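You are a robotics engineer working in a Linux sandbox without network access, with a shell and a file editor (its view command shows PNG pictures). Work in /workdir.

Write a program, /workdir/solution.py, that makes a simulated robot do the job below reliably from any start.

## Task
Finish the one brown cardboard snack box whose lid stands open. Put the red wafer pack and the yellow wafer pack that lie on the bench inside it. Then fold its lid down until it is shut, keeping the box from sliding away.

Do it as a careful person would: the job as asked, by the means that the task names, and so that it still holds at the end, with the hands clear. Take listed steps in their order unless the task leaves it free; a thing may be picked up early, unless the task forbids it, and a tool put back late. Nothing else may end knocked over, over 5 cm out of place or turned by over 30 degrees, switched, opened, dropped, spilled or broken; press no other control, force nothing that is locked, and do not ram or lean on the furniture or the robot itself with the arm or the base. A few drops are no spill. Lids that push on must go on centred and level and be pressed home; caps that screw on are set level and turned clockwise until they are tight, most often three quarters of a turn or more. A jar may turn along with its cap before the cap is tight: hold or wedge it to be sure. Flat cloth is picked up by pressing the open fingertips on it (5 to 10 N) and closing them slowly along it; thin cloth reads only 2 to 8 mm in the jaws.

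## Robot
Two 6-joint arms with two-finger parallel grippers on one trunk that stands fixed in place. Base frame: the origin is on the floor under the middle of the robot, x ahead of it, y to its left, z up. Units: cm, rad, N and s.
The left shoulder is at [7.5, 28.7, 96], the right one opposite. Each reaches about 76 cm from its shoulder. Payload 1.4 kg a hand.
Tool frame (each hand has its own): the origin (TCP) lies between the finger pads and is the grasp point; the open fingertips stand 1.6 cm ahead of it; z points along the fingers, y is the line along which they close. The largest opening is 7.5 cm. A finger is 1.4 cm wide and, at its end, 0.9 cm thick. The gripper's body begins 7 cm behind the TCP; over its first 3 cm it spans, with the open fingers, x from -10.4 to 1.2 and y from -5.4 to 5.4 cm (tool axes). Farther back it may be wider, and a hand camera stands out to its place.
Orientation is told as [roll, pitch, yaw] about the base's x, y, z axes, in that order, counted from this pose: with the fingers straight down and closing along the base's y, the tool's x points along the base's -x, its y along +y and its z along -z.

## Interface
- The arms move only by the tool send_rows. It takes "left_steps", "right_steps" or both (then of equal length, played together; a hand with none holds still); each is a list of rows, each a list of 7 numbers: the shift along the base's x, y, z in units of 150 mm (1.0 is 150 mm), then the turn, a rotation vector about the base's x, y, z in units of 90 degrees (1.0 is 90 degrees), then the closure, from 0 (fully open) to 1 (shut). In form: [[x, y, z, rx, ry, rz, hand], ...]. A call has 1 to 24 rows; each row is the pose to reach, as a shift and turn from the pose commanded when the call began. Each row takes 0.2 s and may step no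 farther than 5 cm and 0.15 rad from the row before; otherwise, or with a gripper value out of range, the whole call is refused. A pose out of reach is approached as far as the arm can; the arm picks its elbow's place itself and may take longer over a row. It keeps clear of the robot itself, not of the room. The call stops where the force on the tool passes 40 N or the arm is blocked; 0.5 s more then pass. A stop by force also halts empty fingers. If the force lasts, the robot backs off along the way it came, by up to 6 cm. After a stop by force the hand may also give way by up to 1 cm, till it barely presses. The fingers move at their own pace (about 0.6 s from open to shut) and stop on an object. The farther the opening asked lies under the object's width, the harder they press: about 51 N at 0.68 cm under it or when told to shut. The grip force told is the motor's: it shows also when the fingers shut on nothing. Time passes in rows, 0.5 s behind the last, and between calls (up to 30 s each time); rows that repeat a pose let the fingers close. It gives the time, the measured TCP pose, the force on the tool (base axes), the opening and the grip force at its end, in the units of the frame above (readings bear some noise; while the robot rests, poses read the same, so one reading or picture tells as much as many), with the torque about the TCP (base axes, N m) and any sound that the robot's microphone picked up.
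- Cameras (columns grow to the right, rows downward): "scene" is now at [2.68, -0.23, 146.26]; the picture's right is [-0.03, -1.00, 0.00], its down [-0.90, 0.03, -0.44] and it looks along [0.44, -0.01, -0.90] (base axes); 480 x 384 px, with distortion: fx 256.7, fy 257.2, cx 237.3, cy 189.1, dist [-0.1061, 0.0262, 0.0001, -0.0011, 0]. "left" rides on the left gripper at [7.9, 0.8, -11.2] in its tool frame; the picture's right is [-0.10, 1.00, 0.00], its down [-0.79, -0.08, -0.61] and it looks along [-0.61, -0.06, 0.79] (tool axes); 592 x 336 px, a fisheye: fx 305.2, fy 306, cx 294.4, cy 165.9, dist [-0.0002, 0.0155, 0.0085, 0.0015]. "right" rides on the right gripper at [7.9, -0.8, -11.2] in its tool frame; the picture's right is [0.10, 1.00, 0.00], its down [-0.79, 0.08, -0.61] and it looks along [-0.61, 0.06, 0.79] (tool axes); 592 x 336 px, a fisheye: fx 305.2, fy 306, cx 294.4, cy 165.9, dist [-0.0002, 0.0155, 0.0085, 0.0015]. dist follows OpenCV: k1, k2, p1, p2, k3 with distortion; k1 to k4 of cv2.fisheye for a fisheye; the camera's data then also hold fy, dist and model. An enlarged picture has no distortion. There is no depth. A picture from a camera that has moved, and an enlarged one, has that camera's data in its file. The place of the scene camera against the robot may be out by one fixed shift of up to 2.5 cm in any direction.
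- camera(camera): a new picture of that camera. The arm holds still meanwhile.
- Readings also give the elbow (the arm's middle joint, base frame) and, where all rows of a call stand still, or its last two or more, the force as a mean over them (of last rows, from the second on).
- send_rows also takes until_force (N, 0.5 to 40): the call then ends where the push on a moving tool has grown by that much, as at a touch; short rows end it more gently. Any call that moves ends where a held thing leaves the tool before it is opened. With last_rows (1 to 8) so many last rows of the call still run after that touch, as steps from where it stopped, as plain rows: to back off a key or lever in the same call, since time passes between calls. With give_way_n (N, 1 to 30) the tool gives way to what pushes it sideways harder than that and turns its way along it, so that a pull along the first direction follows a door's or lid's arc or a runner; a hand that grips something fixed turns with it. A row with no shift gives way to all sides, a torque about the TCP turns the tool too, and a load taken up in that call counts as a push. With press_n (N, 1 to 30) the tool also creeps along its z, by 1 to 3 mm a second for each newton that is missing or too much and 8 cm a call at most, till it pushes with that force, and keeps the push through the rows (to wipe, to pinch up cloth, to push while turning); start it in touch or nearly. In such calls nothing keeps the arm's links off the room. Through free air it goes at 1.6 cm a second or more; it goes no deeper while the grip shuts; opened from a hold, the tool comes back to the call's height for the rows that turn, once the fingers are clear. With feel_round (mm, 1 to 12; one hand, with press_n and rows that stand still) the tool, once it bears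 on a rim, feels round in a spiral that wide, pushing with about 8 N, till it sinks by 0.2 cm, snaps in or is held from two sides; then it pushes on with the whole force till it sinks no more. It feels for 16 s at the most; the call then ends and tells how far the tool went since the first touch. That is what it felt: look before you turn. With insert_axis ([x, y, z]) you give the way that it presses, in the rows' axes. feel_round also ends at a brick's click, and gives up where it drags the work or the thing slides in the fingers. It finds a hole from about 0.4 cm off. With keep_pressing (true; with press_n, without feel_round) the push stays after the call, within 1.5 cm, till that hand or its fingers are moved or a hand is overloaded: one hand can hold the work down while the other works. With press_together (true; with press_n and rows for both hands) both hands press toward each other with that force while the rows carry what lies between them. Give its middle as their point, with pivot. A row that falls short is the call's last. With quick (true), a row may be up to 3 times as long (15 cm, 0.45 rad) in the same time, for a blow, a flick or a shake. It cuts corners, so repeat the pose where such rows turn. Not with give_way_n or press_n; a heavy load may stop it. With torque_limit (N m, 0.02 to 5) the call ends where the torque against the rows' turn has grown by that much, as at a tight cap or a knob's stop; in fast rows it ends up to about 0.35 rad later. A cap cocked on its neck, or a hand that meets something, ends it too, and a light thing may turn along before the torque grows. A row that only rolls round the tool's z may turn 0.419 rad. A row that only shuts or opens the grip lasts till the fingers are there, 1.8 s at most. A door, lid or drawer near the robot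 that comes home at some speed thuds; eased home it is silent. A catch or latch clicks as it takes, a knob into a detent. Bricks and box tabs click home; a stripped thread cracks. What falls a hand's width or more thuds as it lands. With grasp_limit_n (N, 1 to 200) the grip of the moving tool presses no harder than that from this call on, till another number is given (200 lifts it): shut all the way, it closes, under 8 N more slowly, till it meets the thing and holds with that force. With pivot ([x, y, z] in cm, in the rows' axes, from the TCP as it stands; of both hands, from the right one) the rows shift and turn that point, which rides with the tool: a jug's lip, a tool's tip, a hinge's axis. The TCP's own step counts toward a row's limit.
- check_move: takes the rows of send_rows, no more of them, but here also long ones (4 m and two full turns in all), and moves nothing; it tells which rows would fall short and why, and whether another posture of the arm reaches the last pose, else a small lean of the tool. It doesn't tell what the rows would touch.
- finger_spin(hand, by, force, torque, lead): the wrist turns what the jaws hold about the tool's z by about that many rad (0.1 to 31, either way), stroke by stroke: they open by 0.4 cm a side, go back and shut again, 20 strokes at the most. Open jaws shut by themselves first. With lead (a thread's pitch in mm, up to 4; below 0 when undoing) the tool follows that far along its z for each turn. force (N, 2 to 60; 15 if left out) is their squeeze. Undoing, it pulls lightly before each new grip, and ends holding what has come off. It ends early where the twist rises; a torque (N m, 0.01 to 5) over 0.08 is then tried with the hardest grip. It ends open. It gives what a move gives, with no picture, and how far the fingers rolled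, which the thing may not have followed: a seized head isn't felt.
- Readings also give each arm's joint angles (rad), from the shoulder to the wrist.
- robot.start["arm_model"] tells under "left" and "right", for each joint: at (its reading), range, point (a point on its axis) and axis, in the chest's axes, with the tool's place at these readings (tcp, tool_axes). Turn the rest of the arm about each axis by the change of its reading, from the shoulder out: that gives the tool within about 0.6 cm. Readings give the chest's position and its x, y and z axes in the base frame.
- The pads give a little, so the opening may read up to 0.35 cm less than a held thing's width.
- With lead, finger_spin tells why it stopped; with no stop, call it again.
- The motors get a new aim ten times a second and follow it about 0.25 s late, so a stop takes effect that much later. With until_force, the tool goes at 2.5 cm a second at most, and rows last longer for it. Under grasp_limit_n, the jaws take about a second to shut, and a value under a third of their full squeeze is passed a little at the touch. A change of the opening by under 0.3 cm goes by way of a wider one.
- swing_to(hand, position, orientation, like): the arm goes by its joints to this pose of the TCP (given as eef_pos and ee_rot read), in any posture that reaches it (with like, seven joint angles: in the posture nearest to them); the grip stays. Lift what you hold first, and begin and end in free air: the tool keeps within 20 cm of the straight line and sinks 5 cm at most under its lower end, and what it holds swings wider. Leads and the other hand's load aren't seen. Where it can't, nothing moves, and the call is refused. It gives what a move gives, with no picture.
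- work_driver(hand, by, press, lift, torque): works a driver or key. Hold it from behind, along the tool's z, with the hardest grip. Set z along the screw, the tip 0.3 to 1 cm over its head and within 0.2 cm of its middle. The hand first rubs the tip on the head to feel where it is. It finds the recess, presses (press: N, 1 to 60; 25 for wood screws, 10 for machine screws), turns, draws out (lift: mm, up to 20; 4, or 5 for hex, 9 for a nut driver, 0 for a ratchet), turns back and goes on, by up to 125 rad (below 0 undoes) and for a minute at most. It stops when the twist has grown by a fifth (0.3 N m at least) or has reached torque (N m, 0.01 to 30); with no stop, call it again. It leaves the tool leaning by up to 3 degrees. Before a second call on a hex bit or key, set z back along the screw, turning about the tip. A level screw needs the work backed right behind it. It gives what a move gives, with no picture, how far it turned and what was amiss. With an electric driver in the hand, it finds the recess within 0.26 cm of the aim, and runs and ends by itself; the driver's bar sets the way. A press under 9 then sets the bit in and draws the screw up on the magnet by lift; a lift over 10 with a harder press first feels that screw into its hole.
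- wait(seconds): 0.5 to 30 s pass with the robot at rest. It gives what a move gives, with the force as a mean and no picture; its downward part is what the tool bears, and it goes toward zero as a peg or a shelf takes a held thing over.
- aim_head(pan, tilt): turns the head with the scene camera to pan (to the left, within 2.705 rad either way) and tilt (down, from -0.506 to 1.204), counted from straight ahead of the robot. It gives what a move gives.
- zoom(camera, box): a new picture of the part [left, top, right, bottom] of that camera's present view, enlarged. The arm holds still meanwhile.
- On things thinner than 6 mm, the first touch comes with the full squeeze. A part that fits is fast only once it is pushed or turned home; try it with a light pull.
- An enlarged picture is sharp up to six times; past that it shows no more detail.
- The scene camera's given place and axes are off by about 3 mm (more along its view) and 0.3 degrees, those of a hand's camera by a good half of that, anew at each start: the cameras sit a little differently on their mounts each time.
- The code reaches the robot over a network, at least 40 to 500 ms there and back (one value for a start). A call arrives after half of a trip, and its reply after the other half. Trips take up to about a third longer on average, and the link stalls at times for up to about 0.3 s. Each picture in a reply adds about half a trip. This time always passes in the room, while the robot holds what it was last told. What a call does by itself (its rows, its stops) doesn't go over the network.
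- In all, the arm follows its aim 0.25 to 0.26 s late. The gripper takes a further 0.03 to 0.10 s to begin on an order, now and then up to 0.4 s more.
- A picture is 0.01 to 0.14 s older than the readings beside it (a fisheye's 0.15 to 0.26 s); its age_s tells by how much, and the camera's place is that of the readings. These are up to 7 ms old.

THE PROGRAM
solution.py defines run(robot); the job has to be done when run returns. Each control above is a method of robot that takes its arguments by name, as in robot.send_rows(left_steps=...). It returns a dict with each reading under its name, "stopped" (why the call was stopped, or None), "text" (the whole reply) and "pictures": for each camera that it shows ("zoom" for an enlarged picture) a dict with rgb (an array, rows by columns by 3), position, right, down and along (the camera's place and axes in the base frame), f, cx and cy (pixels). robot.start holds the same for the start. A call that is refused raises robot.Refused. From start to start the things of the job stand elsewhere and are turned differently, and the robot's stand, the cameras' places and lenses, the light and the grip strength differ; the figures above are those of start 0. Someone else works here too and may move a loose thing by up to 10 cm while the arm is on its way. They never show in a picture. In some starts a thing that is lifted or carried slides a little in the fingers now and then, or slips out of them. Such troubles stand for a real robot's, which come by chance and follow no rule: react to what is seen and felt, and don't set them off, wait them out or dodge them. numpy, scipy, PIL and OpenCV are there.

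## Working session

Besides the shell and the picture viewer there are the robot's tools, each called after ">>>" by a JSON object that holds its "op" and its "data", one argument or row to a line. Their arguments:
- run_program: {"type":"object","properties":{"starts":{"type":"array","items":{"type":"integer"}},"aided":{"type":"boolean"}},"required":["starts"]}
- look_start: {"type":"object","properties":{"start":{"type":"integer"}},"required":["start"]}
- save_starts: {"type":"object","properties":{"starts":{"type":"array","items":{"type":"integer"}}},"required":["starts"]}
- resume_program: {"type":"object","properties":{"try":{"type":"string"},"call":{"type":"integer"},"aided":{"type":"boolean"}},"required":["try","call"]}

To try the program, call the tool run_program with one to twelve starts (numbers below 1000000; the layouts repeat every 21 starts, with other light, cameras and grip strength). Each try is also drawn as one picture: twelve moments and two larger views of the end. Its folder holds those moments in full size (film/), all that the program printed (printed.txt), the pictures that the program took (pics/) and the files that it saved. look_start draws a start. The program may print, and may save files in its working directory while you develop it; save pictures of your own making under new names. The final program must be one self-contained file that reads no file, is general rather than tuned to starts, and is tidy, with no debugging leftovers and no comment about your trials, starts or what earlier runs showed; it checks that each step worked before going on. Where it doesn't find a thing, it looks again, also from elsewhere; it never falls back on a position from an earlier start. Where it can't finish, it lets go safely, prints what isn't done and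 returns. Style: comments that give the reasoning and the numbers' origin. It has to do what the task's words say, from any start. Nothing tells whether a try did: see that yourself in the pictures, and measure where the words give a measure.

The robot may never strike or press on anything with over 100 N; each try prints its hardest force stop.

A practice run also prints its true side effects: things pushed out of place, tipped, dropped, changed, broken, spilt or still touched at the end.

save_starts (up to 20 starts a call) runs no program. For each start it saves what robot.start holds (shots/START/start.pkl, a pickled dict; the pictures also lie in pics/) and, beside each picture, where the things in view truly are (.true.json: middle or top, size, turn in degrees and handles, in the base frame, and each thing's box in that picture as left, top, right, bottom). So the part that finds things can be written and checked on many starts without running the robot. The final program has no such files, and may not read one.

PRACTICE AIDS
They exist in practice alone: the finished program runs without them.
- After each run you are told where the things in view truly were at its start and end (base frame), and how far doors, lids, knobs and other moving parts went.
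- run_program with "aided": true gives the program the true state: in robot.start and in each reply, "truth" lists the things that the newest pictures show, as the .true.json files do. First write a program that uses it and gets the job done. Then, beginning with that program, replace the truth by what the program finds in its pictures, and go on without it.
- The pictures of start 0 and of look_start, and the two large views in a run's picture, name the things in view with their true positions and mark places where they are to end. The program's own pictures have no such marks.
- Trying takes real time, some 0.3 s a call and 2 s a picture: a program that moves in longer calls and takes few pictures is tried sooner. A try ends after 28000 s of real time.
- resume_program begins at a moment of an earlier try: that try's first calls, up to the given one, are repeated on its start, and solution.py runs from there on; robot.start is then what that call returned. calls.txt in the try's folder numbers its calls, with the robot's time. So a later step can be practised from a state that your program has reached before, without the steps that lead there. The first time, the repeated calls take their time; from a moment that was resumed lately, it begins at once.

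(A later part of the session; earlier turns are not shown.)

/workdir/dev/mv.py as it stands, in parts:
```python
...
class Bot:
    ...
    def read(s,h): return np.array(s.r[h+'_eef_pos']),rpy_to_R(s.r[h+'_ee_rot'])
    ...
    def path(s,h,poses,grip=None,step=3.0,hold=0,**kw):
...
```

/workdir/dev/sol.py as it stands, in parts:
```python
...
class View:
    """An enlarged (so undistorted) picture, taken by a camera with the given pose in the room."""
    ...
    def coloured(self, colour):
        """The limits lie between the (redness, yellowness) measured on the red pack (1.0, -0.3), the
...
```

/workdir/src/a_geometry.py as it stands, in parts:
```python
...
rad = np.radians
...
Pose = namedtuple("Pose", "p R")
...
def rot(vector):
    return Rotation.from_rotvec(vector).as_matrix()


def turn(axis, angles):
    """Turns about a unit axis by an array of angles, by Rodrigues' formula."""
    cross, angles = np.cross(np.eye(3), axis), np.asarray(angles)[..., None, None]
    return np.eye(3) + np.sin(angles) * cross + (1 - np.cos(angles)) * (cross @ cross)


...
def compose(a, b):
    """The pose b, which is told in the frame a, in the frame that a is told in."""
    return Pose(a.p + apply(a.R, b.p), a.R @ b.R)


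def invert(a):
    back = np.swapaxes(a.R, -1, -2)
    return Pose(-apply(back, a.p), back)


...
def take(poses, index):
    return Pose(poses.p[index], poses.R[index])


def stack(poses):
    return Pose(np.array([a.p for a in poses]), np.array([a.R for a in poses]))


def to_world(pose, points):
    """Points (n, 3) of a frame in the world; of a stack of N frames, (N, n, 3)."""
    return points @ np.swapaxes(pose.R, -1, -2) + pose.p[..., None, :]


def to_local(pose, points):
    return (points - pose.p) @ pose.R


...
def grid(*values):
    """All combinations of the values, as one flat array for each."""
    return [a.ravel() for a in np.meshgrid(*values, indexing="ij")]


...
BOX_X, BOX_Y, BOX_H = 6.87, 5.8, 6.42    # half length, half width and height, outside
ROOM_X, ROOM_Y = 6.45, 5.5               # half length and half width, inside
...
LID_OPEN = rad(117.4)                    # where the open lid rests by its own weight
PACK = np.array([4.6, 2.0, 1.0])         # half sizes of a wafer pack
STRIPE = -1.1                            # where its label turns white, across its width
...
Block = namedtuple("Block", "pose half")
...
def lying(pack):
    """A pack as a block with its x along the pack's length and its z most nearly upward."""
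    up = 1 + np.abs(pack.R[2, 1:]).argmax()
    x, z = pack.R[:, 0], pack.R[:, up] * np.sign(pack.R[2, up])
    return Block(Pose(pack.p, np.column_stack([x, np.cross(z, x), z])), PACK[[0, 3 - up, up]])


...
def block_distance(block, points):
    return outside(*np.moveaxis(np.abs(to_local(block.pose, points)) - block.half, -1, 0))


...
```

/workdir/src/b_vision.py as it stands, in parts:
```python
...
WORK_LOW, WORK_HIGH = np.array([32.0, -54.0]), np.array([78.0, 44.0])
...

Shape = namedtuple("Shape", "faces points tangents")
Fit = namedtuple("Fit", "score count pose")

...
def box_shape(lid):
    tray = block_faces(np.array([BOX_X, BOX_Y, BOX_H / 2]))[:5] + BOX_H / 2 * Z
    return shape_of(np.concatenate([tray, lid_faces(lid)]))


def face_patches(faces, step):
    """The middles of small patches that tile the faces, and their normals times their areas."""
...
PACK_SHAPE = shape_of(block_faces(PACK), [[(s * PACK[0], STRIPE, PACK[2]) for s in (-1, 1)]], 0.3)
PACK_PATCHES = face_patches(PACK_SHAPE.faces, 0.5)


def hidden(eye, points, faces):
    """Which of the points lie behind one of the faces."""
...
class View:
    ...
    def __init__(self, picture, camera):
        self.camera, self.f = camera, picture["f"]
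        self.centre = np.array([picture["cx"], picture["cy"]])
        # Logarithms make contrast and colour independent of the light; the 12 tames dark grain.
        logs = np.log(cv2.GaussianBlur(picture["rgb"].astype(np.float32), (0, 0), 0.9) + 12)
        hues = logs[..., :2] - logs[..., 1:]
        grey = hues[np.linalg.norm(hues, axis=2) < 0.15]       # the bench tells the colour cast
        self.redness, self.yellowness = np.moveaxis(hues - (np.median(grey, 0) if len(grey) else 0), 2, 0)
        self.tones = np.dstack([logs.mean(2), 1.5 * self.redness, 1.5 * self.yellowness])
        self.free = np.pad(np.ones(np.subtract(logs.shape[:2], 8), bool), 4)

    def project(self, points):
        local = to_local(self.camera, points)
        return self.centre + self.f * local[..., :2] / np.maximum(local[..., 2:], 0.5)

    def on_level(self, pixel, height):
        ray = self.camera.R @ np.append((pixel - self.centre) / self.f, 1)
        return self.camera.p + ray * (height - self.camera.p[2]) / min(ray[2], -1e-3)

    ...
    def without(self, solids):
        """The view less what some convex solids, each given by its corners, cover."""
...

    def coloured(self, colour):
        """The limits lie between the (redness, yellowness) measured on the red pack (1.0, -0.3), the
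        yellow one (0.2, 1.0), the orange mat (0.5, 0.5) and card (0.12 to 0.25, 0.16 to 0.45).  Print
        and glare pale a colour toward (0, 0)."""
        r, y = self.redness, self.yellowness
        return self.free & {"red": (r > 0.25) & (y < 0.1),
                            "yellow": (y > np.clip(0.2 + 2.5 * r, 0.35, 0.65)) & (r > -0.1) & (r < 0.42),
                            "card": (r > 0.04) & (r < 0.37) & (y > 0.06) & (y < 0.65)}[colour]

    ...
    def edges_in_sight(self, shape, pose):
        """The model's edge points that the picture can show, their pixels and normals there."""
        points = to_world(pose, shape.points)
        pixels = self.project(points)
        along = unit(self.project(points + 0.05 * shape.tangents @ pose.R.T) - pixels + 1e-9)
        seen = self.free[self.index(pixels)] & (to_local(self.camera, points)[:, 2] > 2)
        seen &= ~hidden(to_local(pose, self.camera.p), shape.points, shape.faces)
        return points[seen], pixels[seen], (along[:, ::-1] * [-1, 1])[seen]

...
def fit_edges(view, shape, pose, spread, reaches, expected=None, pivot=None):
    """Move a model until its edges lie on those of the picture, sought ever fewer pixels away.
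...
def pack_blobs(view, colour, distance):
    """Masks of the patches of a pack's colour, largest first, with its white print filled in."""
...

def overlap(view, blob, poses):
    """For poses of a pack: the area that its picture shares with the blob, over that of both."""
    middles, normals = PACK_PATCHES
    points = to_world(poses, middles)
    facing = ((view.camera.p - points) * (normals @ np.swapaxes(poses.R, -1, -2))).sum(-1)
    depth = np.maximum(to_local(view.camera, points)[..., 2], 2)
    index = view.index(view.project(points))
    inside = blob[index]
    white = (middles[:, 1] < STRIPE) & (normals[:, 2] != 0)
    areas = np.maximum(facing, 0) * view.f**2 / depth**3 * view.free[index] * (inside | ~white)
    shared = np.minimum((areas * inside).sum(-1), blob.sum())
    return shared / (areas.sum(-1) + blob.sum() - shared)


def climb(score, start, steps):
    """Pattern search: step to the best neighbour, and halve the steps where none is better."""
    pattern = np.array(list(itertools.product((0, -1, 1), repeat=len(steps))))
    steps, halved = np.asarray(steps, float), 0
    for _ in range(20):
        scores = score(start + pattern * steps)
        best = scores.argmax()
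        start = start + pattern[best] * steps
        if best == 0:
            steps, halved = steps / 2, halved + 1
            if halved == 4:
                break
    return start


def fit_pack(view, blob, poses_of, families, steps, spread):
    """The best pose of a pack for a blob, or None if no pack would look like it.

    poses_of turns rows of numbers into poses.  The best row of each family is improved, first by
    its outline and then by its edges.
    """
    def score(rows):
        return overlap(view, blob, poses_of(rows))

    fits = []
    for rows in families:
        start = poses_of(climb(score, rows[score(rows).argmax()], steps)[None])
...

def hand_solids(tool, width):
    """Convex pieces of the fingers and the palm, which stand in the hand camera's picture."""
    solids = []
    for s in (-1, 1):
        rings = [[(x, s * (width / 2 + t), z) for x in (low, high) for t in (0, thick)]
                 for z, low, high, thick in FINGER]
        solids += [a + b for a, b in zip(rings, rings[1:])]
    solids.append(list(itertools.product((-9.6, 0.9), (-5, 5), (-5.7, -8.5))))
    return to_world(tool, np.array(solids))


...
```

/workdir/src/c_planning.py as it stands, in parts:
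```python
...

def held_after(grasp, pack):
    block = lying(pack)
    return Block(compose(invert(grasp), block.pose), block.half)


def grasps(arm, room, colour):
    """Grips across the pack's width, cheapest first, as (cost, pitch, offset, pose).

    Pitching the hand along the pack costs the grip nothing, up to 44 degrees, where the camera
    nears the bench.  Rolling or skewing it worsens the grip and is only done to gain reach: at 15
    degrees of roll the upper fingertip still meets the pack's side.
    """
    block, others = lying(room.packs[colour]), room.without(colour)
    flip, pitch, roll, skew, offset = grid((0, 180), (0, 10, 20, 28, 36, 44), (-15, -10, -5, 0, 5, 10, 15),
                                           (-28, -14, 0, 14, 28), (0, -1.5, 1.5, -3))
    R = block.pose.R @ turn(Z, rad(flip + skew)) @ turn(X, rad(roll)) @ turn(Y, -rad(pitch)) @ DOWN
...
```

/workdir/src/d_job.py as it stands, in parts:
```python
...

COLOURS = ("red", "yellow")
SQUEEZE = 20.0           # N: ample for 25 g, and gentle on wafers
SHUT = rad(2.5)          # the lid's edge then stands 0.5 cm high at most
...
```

```bash
cd /workdir/runs/011_start3; python3 -c "
from PIL import Image
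import glob
fs=['066','070','073','081','085','089']
ims=[Image.open(f'pics/{f}_zoom.png') for f in fs]
print([i.size for i in ims])
W=max(i.size[0] for i in ims); H=max(i.size[1] for i in ims)
o=Image.new('RGB',(3*W,2*H))
for k,i in enumerate(ims): o.paste(i,((k%3)*W,(k//3)*H))
o.save('/tmp/m.png')
"; sed -n 140,200p log.txt | cut -c1-200
```

```text
[(480, 384), (592, 592), (592, 592), (592, 592), (592, 592), (592, 592)]
     > sight_pack left yellow
       pic 060 left
       - find_pack yellow Box(P([59.6 -3.6 71.9] z[0. 0. 1.] y-2) lid 117.5) 0.70 0.03 -> Fit(0.78 n141 P([51.1 16.8 72.8] z[-0. -0.  1.] y-93))  [0.5s]
       - align left P([51.1 16.8 72.8] z[-0. -0.  1.] y-93) P([51.2 17.2 72.8] z[ 0.   -0.01  1.  ] y-94) -> None shift [1.58 1.76 0.89] twist [ 2.57  3.61 -0.47] [0.0s]
     < sight_pack  -> P([0. 0. 0.] z[-0.  0.  1.] y-0)  [0.6s]
     - settle left P([51.1 16.1 73.8] z[-0.04 -0.58 -0.81] y87) -> None err [0.01 0.21 0.09] 0.7 lead [-0.3  -0.76 -0.76] w6.19 [0.0s]
        T pack [60.3, -3.3, 72.1] 90.0 0 box [58.1, -3.6, 71.1] -1.0 pack [49.5, 17.0, 72.0] -94.0 0 lid 117.4 
     - work_jaws left -> None 3.96 [0.0s]
        T pack [60.3, -3.3, 72.1] 90.0 0 box [58.1, -3.6, 71.1] -1.0 pack [48.9, 17.9, 74.9] -95.0 1 lid 117.4 
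     pic 067 left
     - find_held yellow P([50.4 16.8 77. ] z[-0.06 -0.57 -0.82] y86) P([50.6 18.3 75.9] z[ 0.02 -0.01  1.  ] y-94) -> Fit(0.73 n141 P([50.8 19.2 74.8] z[-0.02 -0.37  0.93] y-93))  [0.4s]
     - sight_load left -> None P([3.3 0.3 0.4] z[-0.84 -0.   -0.55] y177) w3.96 [0.4s]
   > put_in_box left [0. 0. 0. 0.]
        T pack [60.3, -3.3, 72.1] 90.0 0 box [58.1, -3.6, 71.1] -1.0 pack [52.0, 4.9, 97.6] -42.0 15 lid 117.4 
        T pack [60.3, -3.3, 72.1] 90.0 0 box [58.1, -3.6, 71.1] -1.0 pack [57.6, -5.1, 80.4] -23.0 27 lid 117.4 
     - travel left P([60.8 -4.4 84. ] z[ 0.77 -0.34 -0.55] y157) -> None err [-0.2  -0.23  0.77] 0.4 lead [0. 0. 0.] w3.89 [2.9s]
     pic 070 left
     - find_held yellow P([60.6 -4.7 84.9] z[ 0.77 -0.34 -0.54] y157) P([59.4 -3.9 81.9] z[-0.  0.  1.] y-22) -> Fit(0.83 n141 P([59.6 -4.  81.6] z[-0.08  0.01  1.  ] y-20))  [0.3s]
     - sight_load left -> None P([3.4 0.3 0.8] z[-0.79 -0.03 -0.61] y174) w3.89 [0.3s]
     > watch_box 
       pic 071 scene
     > sight_box left
       - fit_nearby P([59.6 -3.6 71.9] z[0. 0. 1.] y-2) 3.00 [60.64 -4.74 84.92] -> Fit(0.54 n111 P([60.8 -2.7 72.6] z[-0.01 -0.01  1.  ] y-2))  [0.6s]
       - align left P([60.8 -2.7 72.6] z[-0.01 -0.01  1.  ] y-2) P([59.6 -3.6 71.9] z[0. 0. 1.] y-2) -> None shift [0.43 0.96 0.12] twist [ 2.07  4.17 -0.69] [0.0s]
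     < sight_box  -> True  [0.7s]
        T pack [60.3, -3.3, 72.1] 90.0 0 box [58.1, -3.6, 71.1] -1.0 pack [59.0, -3.8, 81.3] -5.0 23 lid 117.4 
     - travel left P([61.  -4.  84.2] z[ 0.79 -0.1  -0.61] y177) -> None err [-0.01  0.11  0.42] 0.5 lead [0. 0. 0.] w3.89 [0.2s]
     pic 073 left
     - find_held yellow P([61.1 -3.9 84.8] z[ 0.79 -0.1  -0.61] y176) P([59.6 -3.5 81.6] z[-0.  0.  1.] y-2) -> Fit(0.81 n141 P([59.5 -3.5 81.4] z[ 0.06 -0.03  1.  ] y-1))  [0.3s]
     - sight_load left -> None P([3.6 0.4 0.8] z[-0.83 -0.06 -0.56] y172) w3.89 [0.3s]
     > watch_box 
       pic 074 scene
     > sight_box left
       - fit_nearby P([59.6 -3.6 71.9] z[0. 0. 1.] y-2) 3.00 [61.08 -3.91 84.77] -> Fit(0.67 n186 P([58.5 -3.6 72.6] z[0.02 0.01 1.  ] y-1))  [0.7s]
       - align left P([58.5 -3.6 72.6] z[0.02 0.01 1.  ] y-1) P([59.6 -3.6 71.9] z[0. 0. 1.] y-2) -> None shift [ 1.25  0.85 -0.61] twist [ 2.47  2.92 -1.22] [0.0s]
     < sight_box  -> True  [0.8s]
        T pack [60.3, -3.3, 72.1] 90.0 0 box [58.1, -3.6, 71.1] -1.0 pack [58.4, -3.9, 82.1] 16.0 28 lid 117.4 
     - travel left P([61.  -3.5 84.5] z[ 0.81  0.16 -0.56] y-162) -> None err [0.01 0.09 0.31] 0.6 lead [0. 0. 0.] w3.89 [0.2s]
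     pic 076 left
     - find_held yellow P([61.  -3.4 84.9] z[ 0.82  0.15 -0.56] y-162) P([59.6 -3.5 81.5] z[-0.    0.01  1.  ] y18) -> Fit(0.81 n136 P([59.9 -3.5 81.6] z[-0.16 -0.02  0.99] y18))  [0.4s]
     - sight_load left -> None P([3.4 0.3 1. ] z[-0.73 -0.05 -0.68] y174) w3.89 [0.4s]
     > watch_box 
       pic 077 scene
     > sight_box left
       - fit_nearby P([59.6 -3.6 71.9] z[0. 0. 1.] y-2) 3.00 [60.99 -3.4  84.95] -> Fit(0.58 n181 P([59.2 -3.6 71.8] z[-0.01  0.    1.  ] y-2))  [0.8s]
       - align left P([59.2 -3.6 71.8] z[-0.01  0.    1.  ] y-2) P([59.6 -3.6 71.9] z[0. 0. 1.] y-2) -> None shift [ 1.75  0.78 -0.53] twist [ 2.61  3.49 -0.94] [0.0s]
     < sight_box  -> True  [0.8s]
   ! put_in_box the yellow pack does not keep still in the jaws
 ! stow the yellow pack does not keep still in the jaws
 > survey 
   > find_box 
     pic 078 scene
     - fit_nearby P([59.6 -3.6 71.9] z[0. 0. 1.] y-2) 2.00 -> Fit(0.80 n45 P([59.6 -3.7 71.9] z[ 0. -0.  1.] y-2))  [0.3s]
     - measure_box Box(P([59.6 -3.6 71.9] z[0. 0. 1.] y-2) lid 117.5) -> None  [0.4s]
     pic 079 scene
     - search_box 2.05 71.86 -> None  [0.0s]
     - search_box 2.05 71.86 -> None  [0.0s]
     - search_box 1.57 71.86 -> None  [0.0s]
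   < find_box  -> False  [0.6s]
   > find_box 
     pic 080 scene
```

View /tmp/m.png

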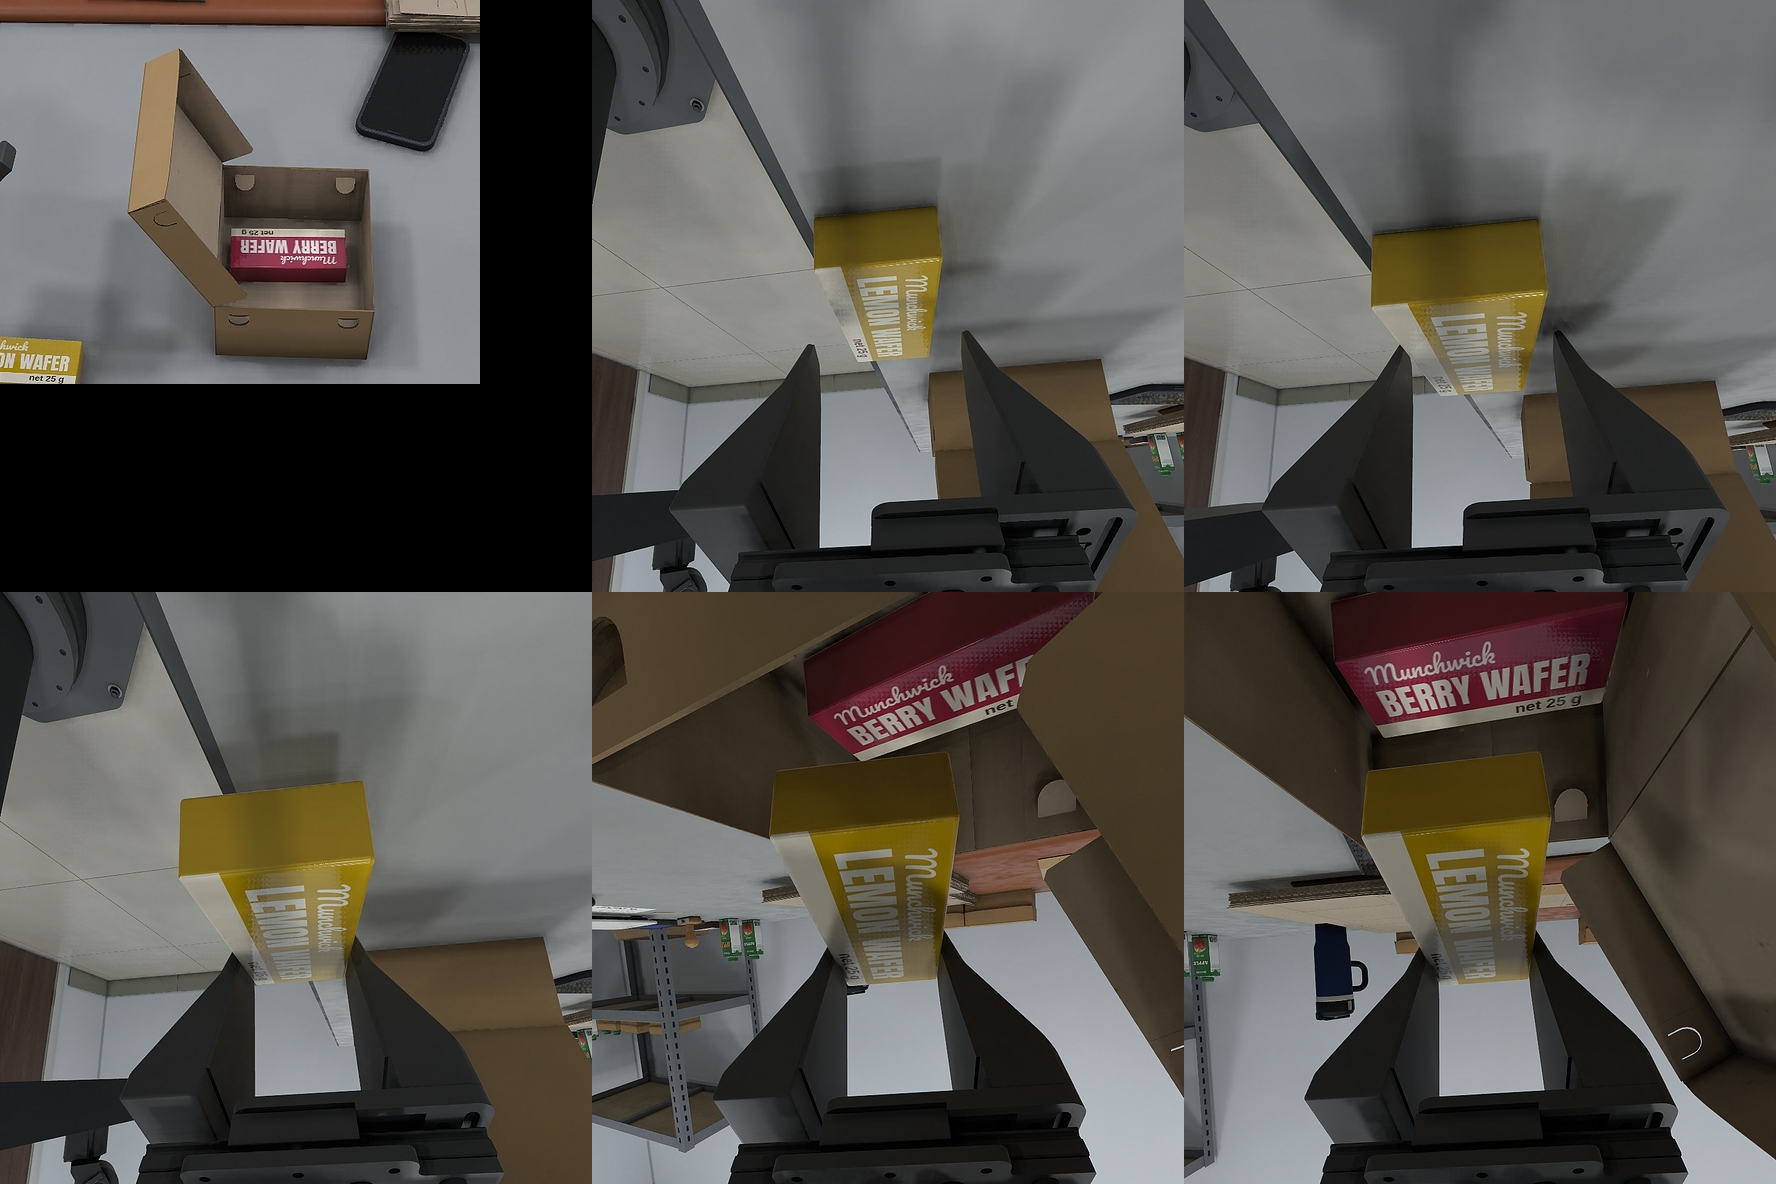

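```bash
cd /workdir/runs/011_start3; cat pics/073_zoom.json | head -c 600; echo; cat > /tmp/mk.py <<'E'
import sys,json; sys.path.insert(0,'/workdir/dev')
import numpy as np, cv2, sol
from sol import *
from PIL import Image
out=[]
for f in ['070','073','081','089']:
    rgb=np.array(Image.open(f'pics/{f}_zoom.png').convert('RGB'))
    v=View(dict(rgb=rgb,f=300,cx=0,cy=0),None)
    m=v.coloured('yellow')
    a=rgb.copy(); a[m]=(a[m]*0.5+np.array([0,0,255])*0.5)
    y=np.clip(v.yellowness*400+60,0,255).astype(np.uint8); r=np.clip(v.redness*400+60,0,255).astype(np.uint8)
    out.append(np.vstack([a[130:430,150:420],cv2.applyColorMap(y,cv2.COLORMAP_TURBO)[130:430,150:420,::-1],cv2.applyColorMap(r,cv2.COLORMAP_TURBO)[130:430,150:420,::-1]]))
    if f=='081':
        for row in range(200,400,15): print(row,[ (round(float(v.redness[row,c]),2),round(float(v.yellowness[row,c]),2)) for c in (262,340)], rgb[row,340])
Image.fromarray(np.hstack(out)).save('/tmp/m.png')
E
python3 /tmp/mk.py
```

```text
{"position": [50.72, 27.86, 77.05], "right": [0.9847, -0.1297, 0.1166], "down": [-0.1444, -0.231, 0.9622], "along": [-0.0979, -0.9643, -0.2461], "f": 354.3, "cx": 293.6, "cy": 383.8, "age_s": 0.177}
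200 [(0.17, 0.74), (0.2, 0.99)] [114  93  27]
215 [(0.19, 0.91), (0.19, 1.04)] [117  97  26]
230 [(0.18, 0.9), (0.21, 1.01)] [121  98  28]
245 [(0.19, 0.92), (0.2, 1.02)] [121  99  28]
260 [(0.19, 0.89), (0.2, 0.99)] [123 101  30]
275 [(0.18, 0.91), (0.18, 1.22)] [151 127  29]
290 [(0.16, 0.63), (0.17, 0.91)] [150 129  49]
305 [(0.15, 0.46), (0.07, 0.22)] [182 174 143]
320 [(0.06, 0.15), (0.15, 0.62)] [154 135  73]
335 [(0.03, 0.07), (0.08, 0.25)] [160 151 120]
350 [(0.11, 0.25), (0.11, 0.29)] [135 123  90]
365 [(0.05, 0.09), (0.07, 0.12)] [112 106  92]
380 [(0.01, -0.02), (0.07, 0.12)] [111 106  92]
395 [(-0.01, -0.03), (-0.01, -0.01)] [140 144 144]
```

View /tmp/m.png

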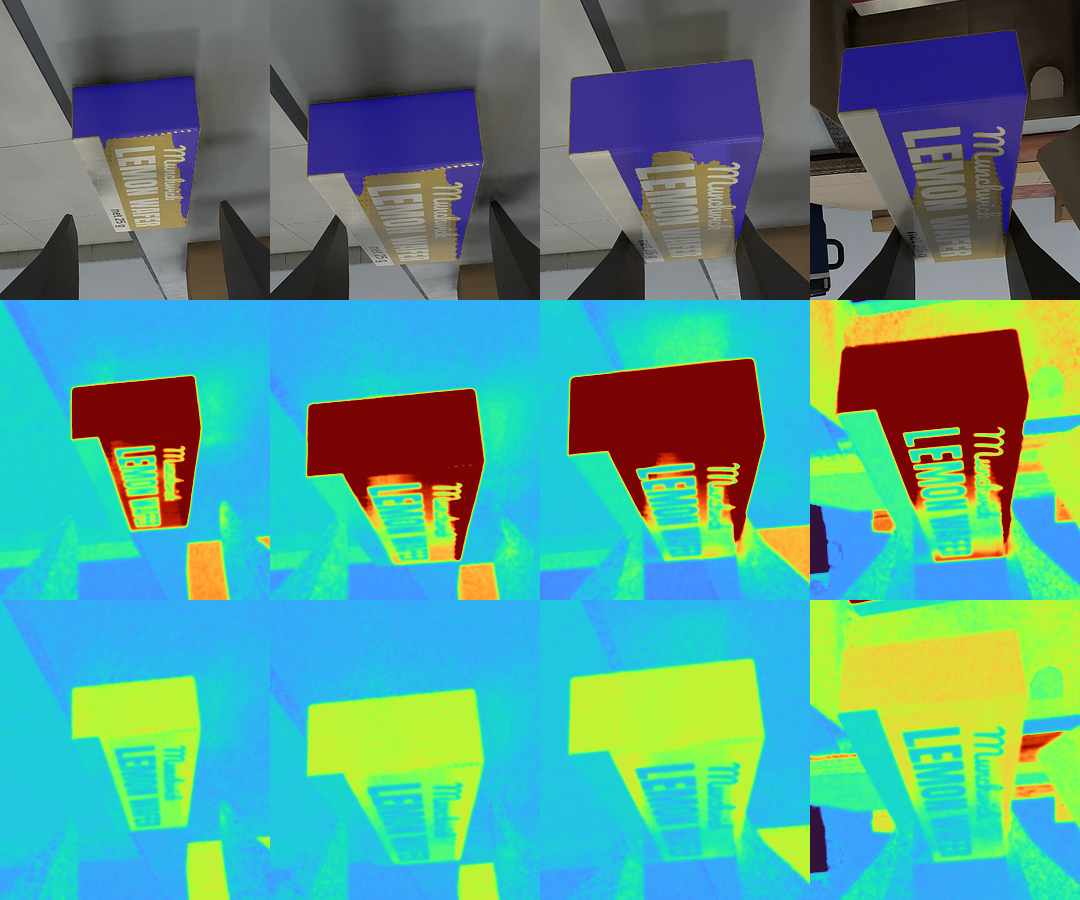

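```bash
cd /workdir && cp -r src /tmp/src_v1 && python3 - <<'E'
import re
p='src/b_vision.py'; s=open(p).read()

s=s.replace('''        self.free = np.pad(np.ones(np.subtract(logs.shape[:2], 8), bool), 4)
''','''        self.free = np.pad(np.ones(np.subtract(logs.shape[:2], 8), bool), 4)
        self.depth = np.full(self.free.shape, np.inf, np.float32)      # how far each pixel sees
''')
s=s.replace('''    def coloured(self, colour):
''','''    def behind(self, faces):
        """The view with some faces, 3 pixels wider for the doubt in their place, hiding what is beyond."""
        rows, columns = np.indices(self.free.shape)
        rays = np.dstack([(np.dstack([columns, rows]) - self.centre) / self.f, np.ones(rows.shape)])
        view = copy.copy(self)
        for face in faces:
            local = to_local(self.camera, face)
            normal = np.cross(local[1] - local[0], local[3] - local[0])
            depth = (local[0] @ normal / (rays @ normal + 1e-9)).clip(local[:, 2].min(), local[:, 2].max())
            view.depth = np.where(self.without([face]).free, view.depth, np.minimum(view.depth, depth + 0.5))
        return view

    def shows(self, points):
        index, depth = self.index(self.project(points)), to_local(self.camera, points)[..., 2]
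        return self.free[index] & (depth > 2) & (depth < self.depth[index])

    def coloured(self, colour):
''')
s=s.replace('''        seen = self.free[self.index(pixels)] & (to_local(self.camera, points)[:, 2] > 2)
        seen &= ~hidden(to_local(pose, self.camera.p), shape.points, shape.faces)
''','''        seen = self.shows(points) & ~hidden(to_local(pose, self.camera.p), shape.points, shape.faces)
''')
a=s.index('def overlap('); b=s.index('def hand_solids(')
s=s[:a]+'''def overlap(view, blob, poses):
    """For poses of a pack: the area that its picture shares with the blob, over that of both.

    The white stripe need not show the colour, nor need a face seen more than 60 degrees off its
    normal, where the wrapper mirrors the room.
    """
    middles, normals = PACK_PATCHES
    points = to_world(poses, middles)
    rays = view.camera.p - points
    facing = (rays * (normals @ np.swapaxes(poses.R, -1, -2))).sum(-1)
    depth = np.maximum(to_local(view.camera, points)[..., 2], 2)
    inside = blob[view.index(view.project(points))]
    pale = (middles[:, 1] < STRIPE) & (normals[:, 2] != 0)
    pale = pale | (facing < 0.5 * np.linalg.norm(rays, axis=-1) * np.linalg.norm(normals, axis=-1))
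    areas = np.maximum(facing, 0) * view.f**2 / depth**3 * view.shows(points) * (inside | ~pale)
    shared = np.minimum((areas * inside).sum(-1), blob.sum())
    return shared / (areas.sum(-1) + blob.sum() - shared)


def match_outline(view, blob, poses_of, rows, steps):
    """The pose that covers the blob best, by a pattern search from the best of some rows of numbers."""
    pattern = np.array(list(itertools.product(*[(0, -step, step) if step else (0,) for step in steps])))
    pattern = pattern[np.count_nonzero(pattern, axis=1) <= 2]
    row, halved = rows[overlap(view, blob, poses_of(rows)).argmax()], 0
    for _ in range(25):
        best = overlap(view, blob, poses_of(row + pattern / 2**halved)).argmax()
        row, halved = row + pattern[best] / 2**halved, halved + (best == 0)
        if halved == 4:
            break
    return take(poses_of(row[None]), 0)


def fit_pack(view, blob, pose, spread):
    """Fit a pack's edges, sought up to 3 mm away.  The score also counts its outline's overlap."""
    reach = max(6.0, 0.3 * view.f / np.linalg.norm(pose.p - view.camera.p))
    fit = fit_edges(view, PACK_SHAPE, pose, spread, (reach, reach, 0.7 * reach, 4, 3, 2, 2))
    return fit._replace(score=overlap(view, blob, stack([fit.pose]))[0] * (0.5 + 0.75 * fit.score))


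def blobs_on_bench(view, colour, bench):
    """The patches of a pack's colour that lie where things are sought, each with its place."""
    found = []
    for blob in pack_blobs(view, colour, 1.3 * (view.camera.p[2] - bench)):
        middle = view.on_level(np.argwhere(blob).mean(0)[::-1], bench + 1.5)
        if (WORK_LOW < middle[:2]).all() and (middle[:2] < WORK_HIGH).all():
            found.append((blob, middle))
    return found


def resting(rows):
    """Poses of a pack from rows of x, y, the height of its lowest corner, yaw, pitch and roll."""
    R = turn(Z, rows[:, 3]) @ turn(Y, rows[:, 4]) @ turn(X, rows[:, 5])
    return Pose(rows[:, :3] + np.outer(np.abs(R[:, 2]) @ PACK, Z), R)


# How a pack may lie: pitch, roll, whether these are loose, and what the score pays for the oddness.
ATTITUDES = [(0, 0, False, 0.0), (0, 90, False, 0.06), (0, 0, True, 0.06), (0, 45, True, 0.1),
             (0, -45, True, 0.1), (40, 0, True, 0.1), (-40, 0, True, 0.1), (85, 0, True, 0.1)]


def find_pack(view, colour, box, rise=0.15, tilt=0.01, heights=(0,), known=None):
    """The fit of a pack that rests at one of some heights over the bench, or None.

    rise and tilt: how far it may seem to stray from that, by the doubt in the camera's pose.
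    """
    blobs, fits = blobs_on_bench(view, colour, box.pose.p[2]), []
    view = view.behind(to_world(box.pose, box_shape(box.lid).faces[[0, 1, 2, 3, 5, 6, 7, 8]]))
    view.free = view.free & ~view.coloured(COLOURS[colour == COLOURS[0]])     # it may lie under the other
    spread = (1, 1, rise, tilt, tilt, 0.1)
    if known:
        fits += [fit_pack(view, blob, known, spread) for blob, _ in blobs]
    for pitch, roll, loose, oddness in ATTITUDES:
        if fits and max(fit.score for fit in fits) > SURE_PACK:
            break
        for (blob, middle), height, first in itertools.product(blobs, heights, (0, 180)):
            rows = np.column_stack(grid(middle[0] + [-2, 0, 2], middle[1] + [-2, 0, 2], [box.pose.p[2] + height],
                                        rad(np.arange(first, first + 180, 15)), [rad(pitch)], [rad(roll)]))
            pose = match_outline(view, blob, resting, rows, (1, 1, 0.4 * (rise > 0.3), 0.13, 0.2 * loose, 0.2 * loose))
            fit = fit_pack(view, blob, pose, np.maximum(spread, [0, 0, 0, 0.1 * loose, 0.1 * loose, 0]))
            # No wall passes through a pack.
            through = -block_distance(Block(fit.pose, PACK), to_world(box.pose, WALL_POINTS)).min()
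            fits.append(fit._replace(score=fit.score - oddness - 0.01 * height - 0.4 * max(through - 0.3, 0)))
    return max((fit for fit in fits if fit.score > LIKELY_PACK), key=lambda fit: fit.score, default=None)


def find_held(view, colour, expected):
    """The fit of the pack between the jaws, or None; view and poses are in the tool's frame.

    There a pack can only slide and swing along the jaws' faces.
    """
    blobs, spread = pack_blobs(view, colour, 12.0), (0.5, 0.1, 0.5, 0.01, 0.1, 0.01)
    if not blobs:
        return None
    fits = [fit_pack(view, blobs[0], expected, spread)]
    if fits[0].score < SURE_PACK:
        def poses_of(rows):
            return Pose(expected.p + rows[:, :3], turn(Y, rows[:, 3]) @ expected.R)

        for swings in np.split(rad(np.arange(-70, 71, 10)), 3):
            rows = np.column_stack(grid(np.arange(-4, 4.1), [0], np.arange(-2, 3.1), swings))
            fit = fit_pack(view, blobs[0], match_outline(view, blobs[0], poses_of, rows, (0.5, 0, 0.5, 0.1)), spread)
            fits.append(fit._replace(score=fit.score - 0.03))
    return max((fit for fit in fits if fit.score > LIKELY_PACK), key=lambda fit: fit.score, default=None)


'''+s[b:]
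s=s.replace('''
Shape = namedtuple(''','''LIKELY_PACK, SURE_PACK = 0.6, 0.92       # scores of a pack's fit: right ones reach 1.0 in a clear view

Shape = namedtuple(''',1)
s=s.replace('''PACK_PATCHES = face_patches(PACK_SHAPE.faces, 0.5)
''','''PACK_PATCHES = face_patches(PACK_SHAPE.faces, 0.5)
WALL_POINTS = face_patches(box_shape(0).faces[:4], 1.0)[0] * [ROOM_X / BOX_X, ROOM_Y / BOX_Y, 1]
''')
open(p,'w').write(s)

p='src/a_geometry.py'; s=open(p).read()
s=s.replace('''PACK = np.array([4.6''','''COLOURS = ("red", "yellow")
PACK = np.array([4.6''')
open(p,'w').write(s)

p='src/c_planning.py'; s=open(p).read()
s=s.replace('''def held_after(grasp, pack):
    block = lying(pack)
    return Block(compose(invert(grasp), block.pose), block.half)
''','''def held_after(grasp, pack):
    """The pack in the tool's frame, once the jaws have centred it and turned it square to them."""
    local = compose(invert(grasp), pack)
    across = 1 + np.abs(local.R[1, 1:]).argmax()
    square = np.cross(local.R[:, across] * np.sign(local.R[1, across]), Y)
    return Pose(local.p * [1, 0, 1], rot(square / np.sinc(np.arcsin(np.linalg.norm(square)) / np.pi)) @ local.R)


def gripped(held):
    """A held pack as a block with its y across the jaws."""
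    across = 1 + np.abs(held.R[1, 1:]).argmax()
    x = held.R[:, 0]
    y = Y * np.sign(x[0])
    return Block(Pose(held.p, np.column_stack([x, y, np.cross(x, y)])), PACK[[0, across, 3 - across]])
''')
open(p,'w').write(s)
E
grep -n "held" src/c_planning.py src/d_job.py | wc -l
```

```text
60
```

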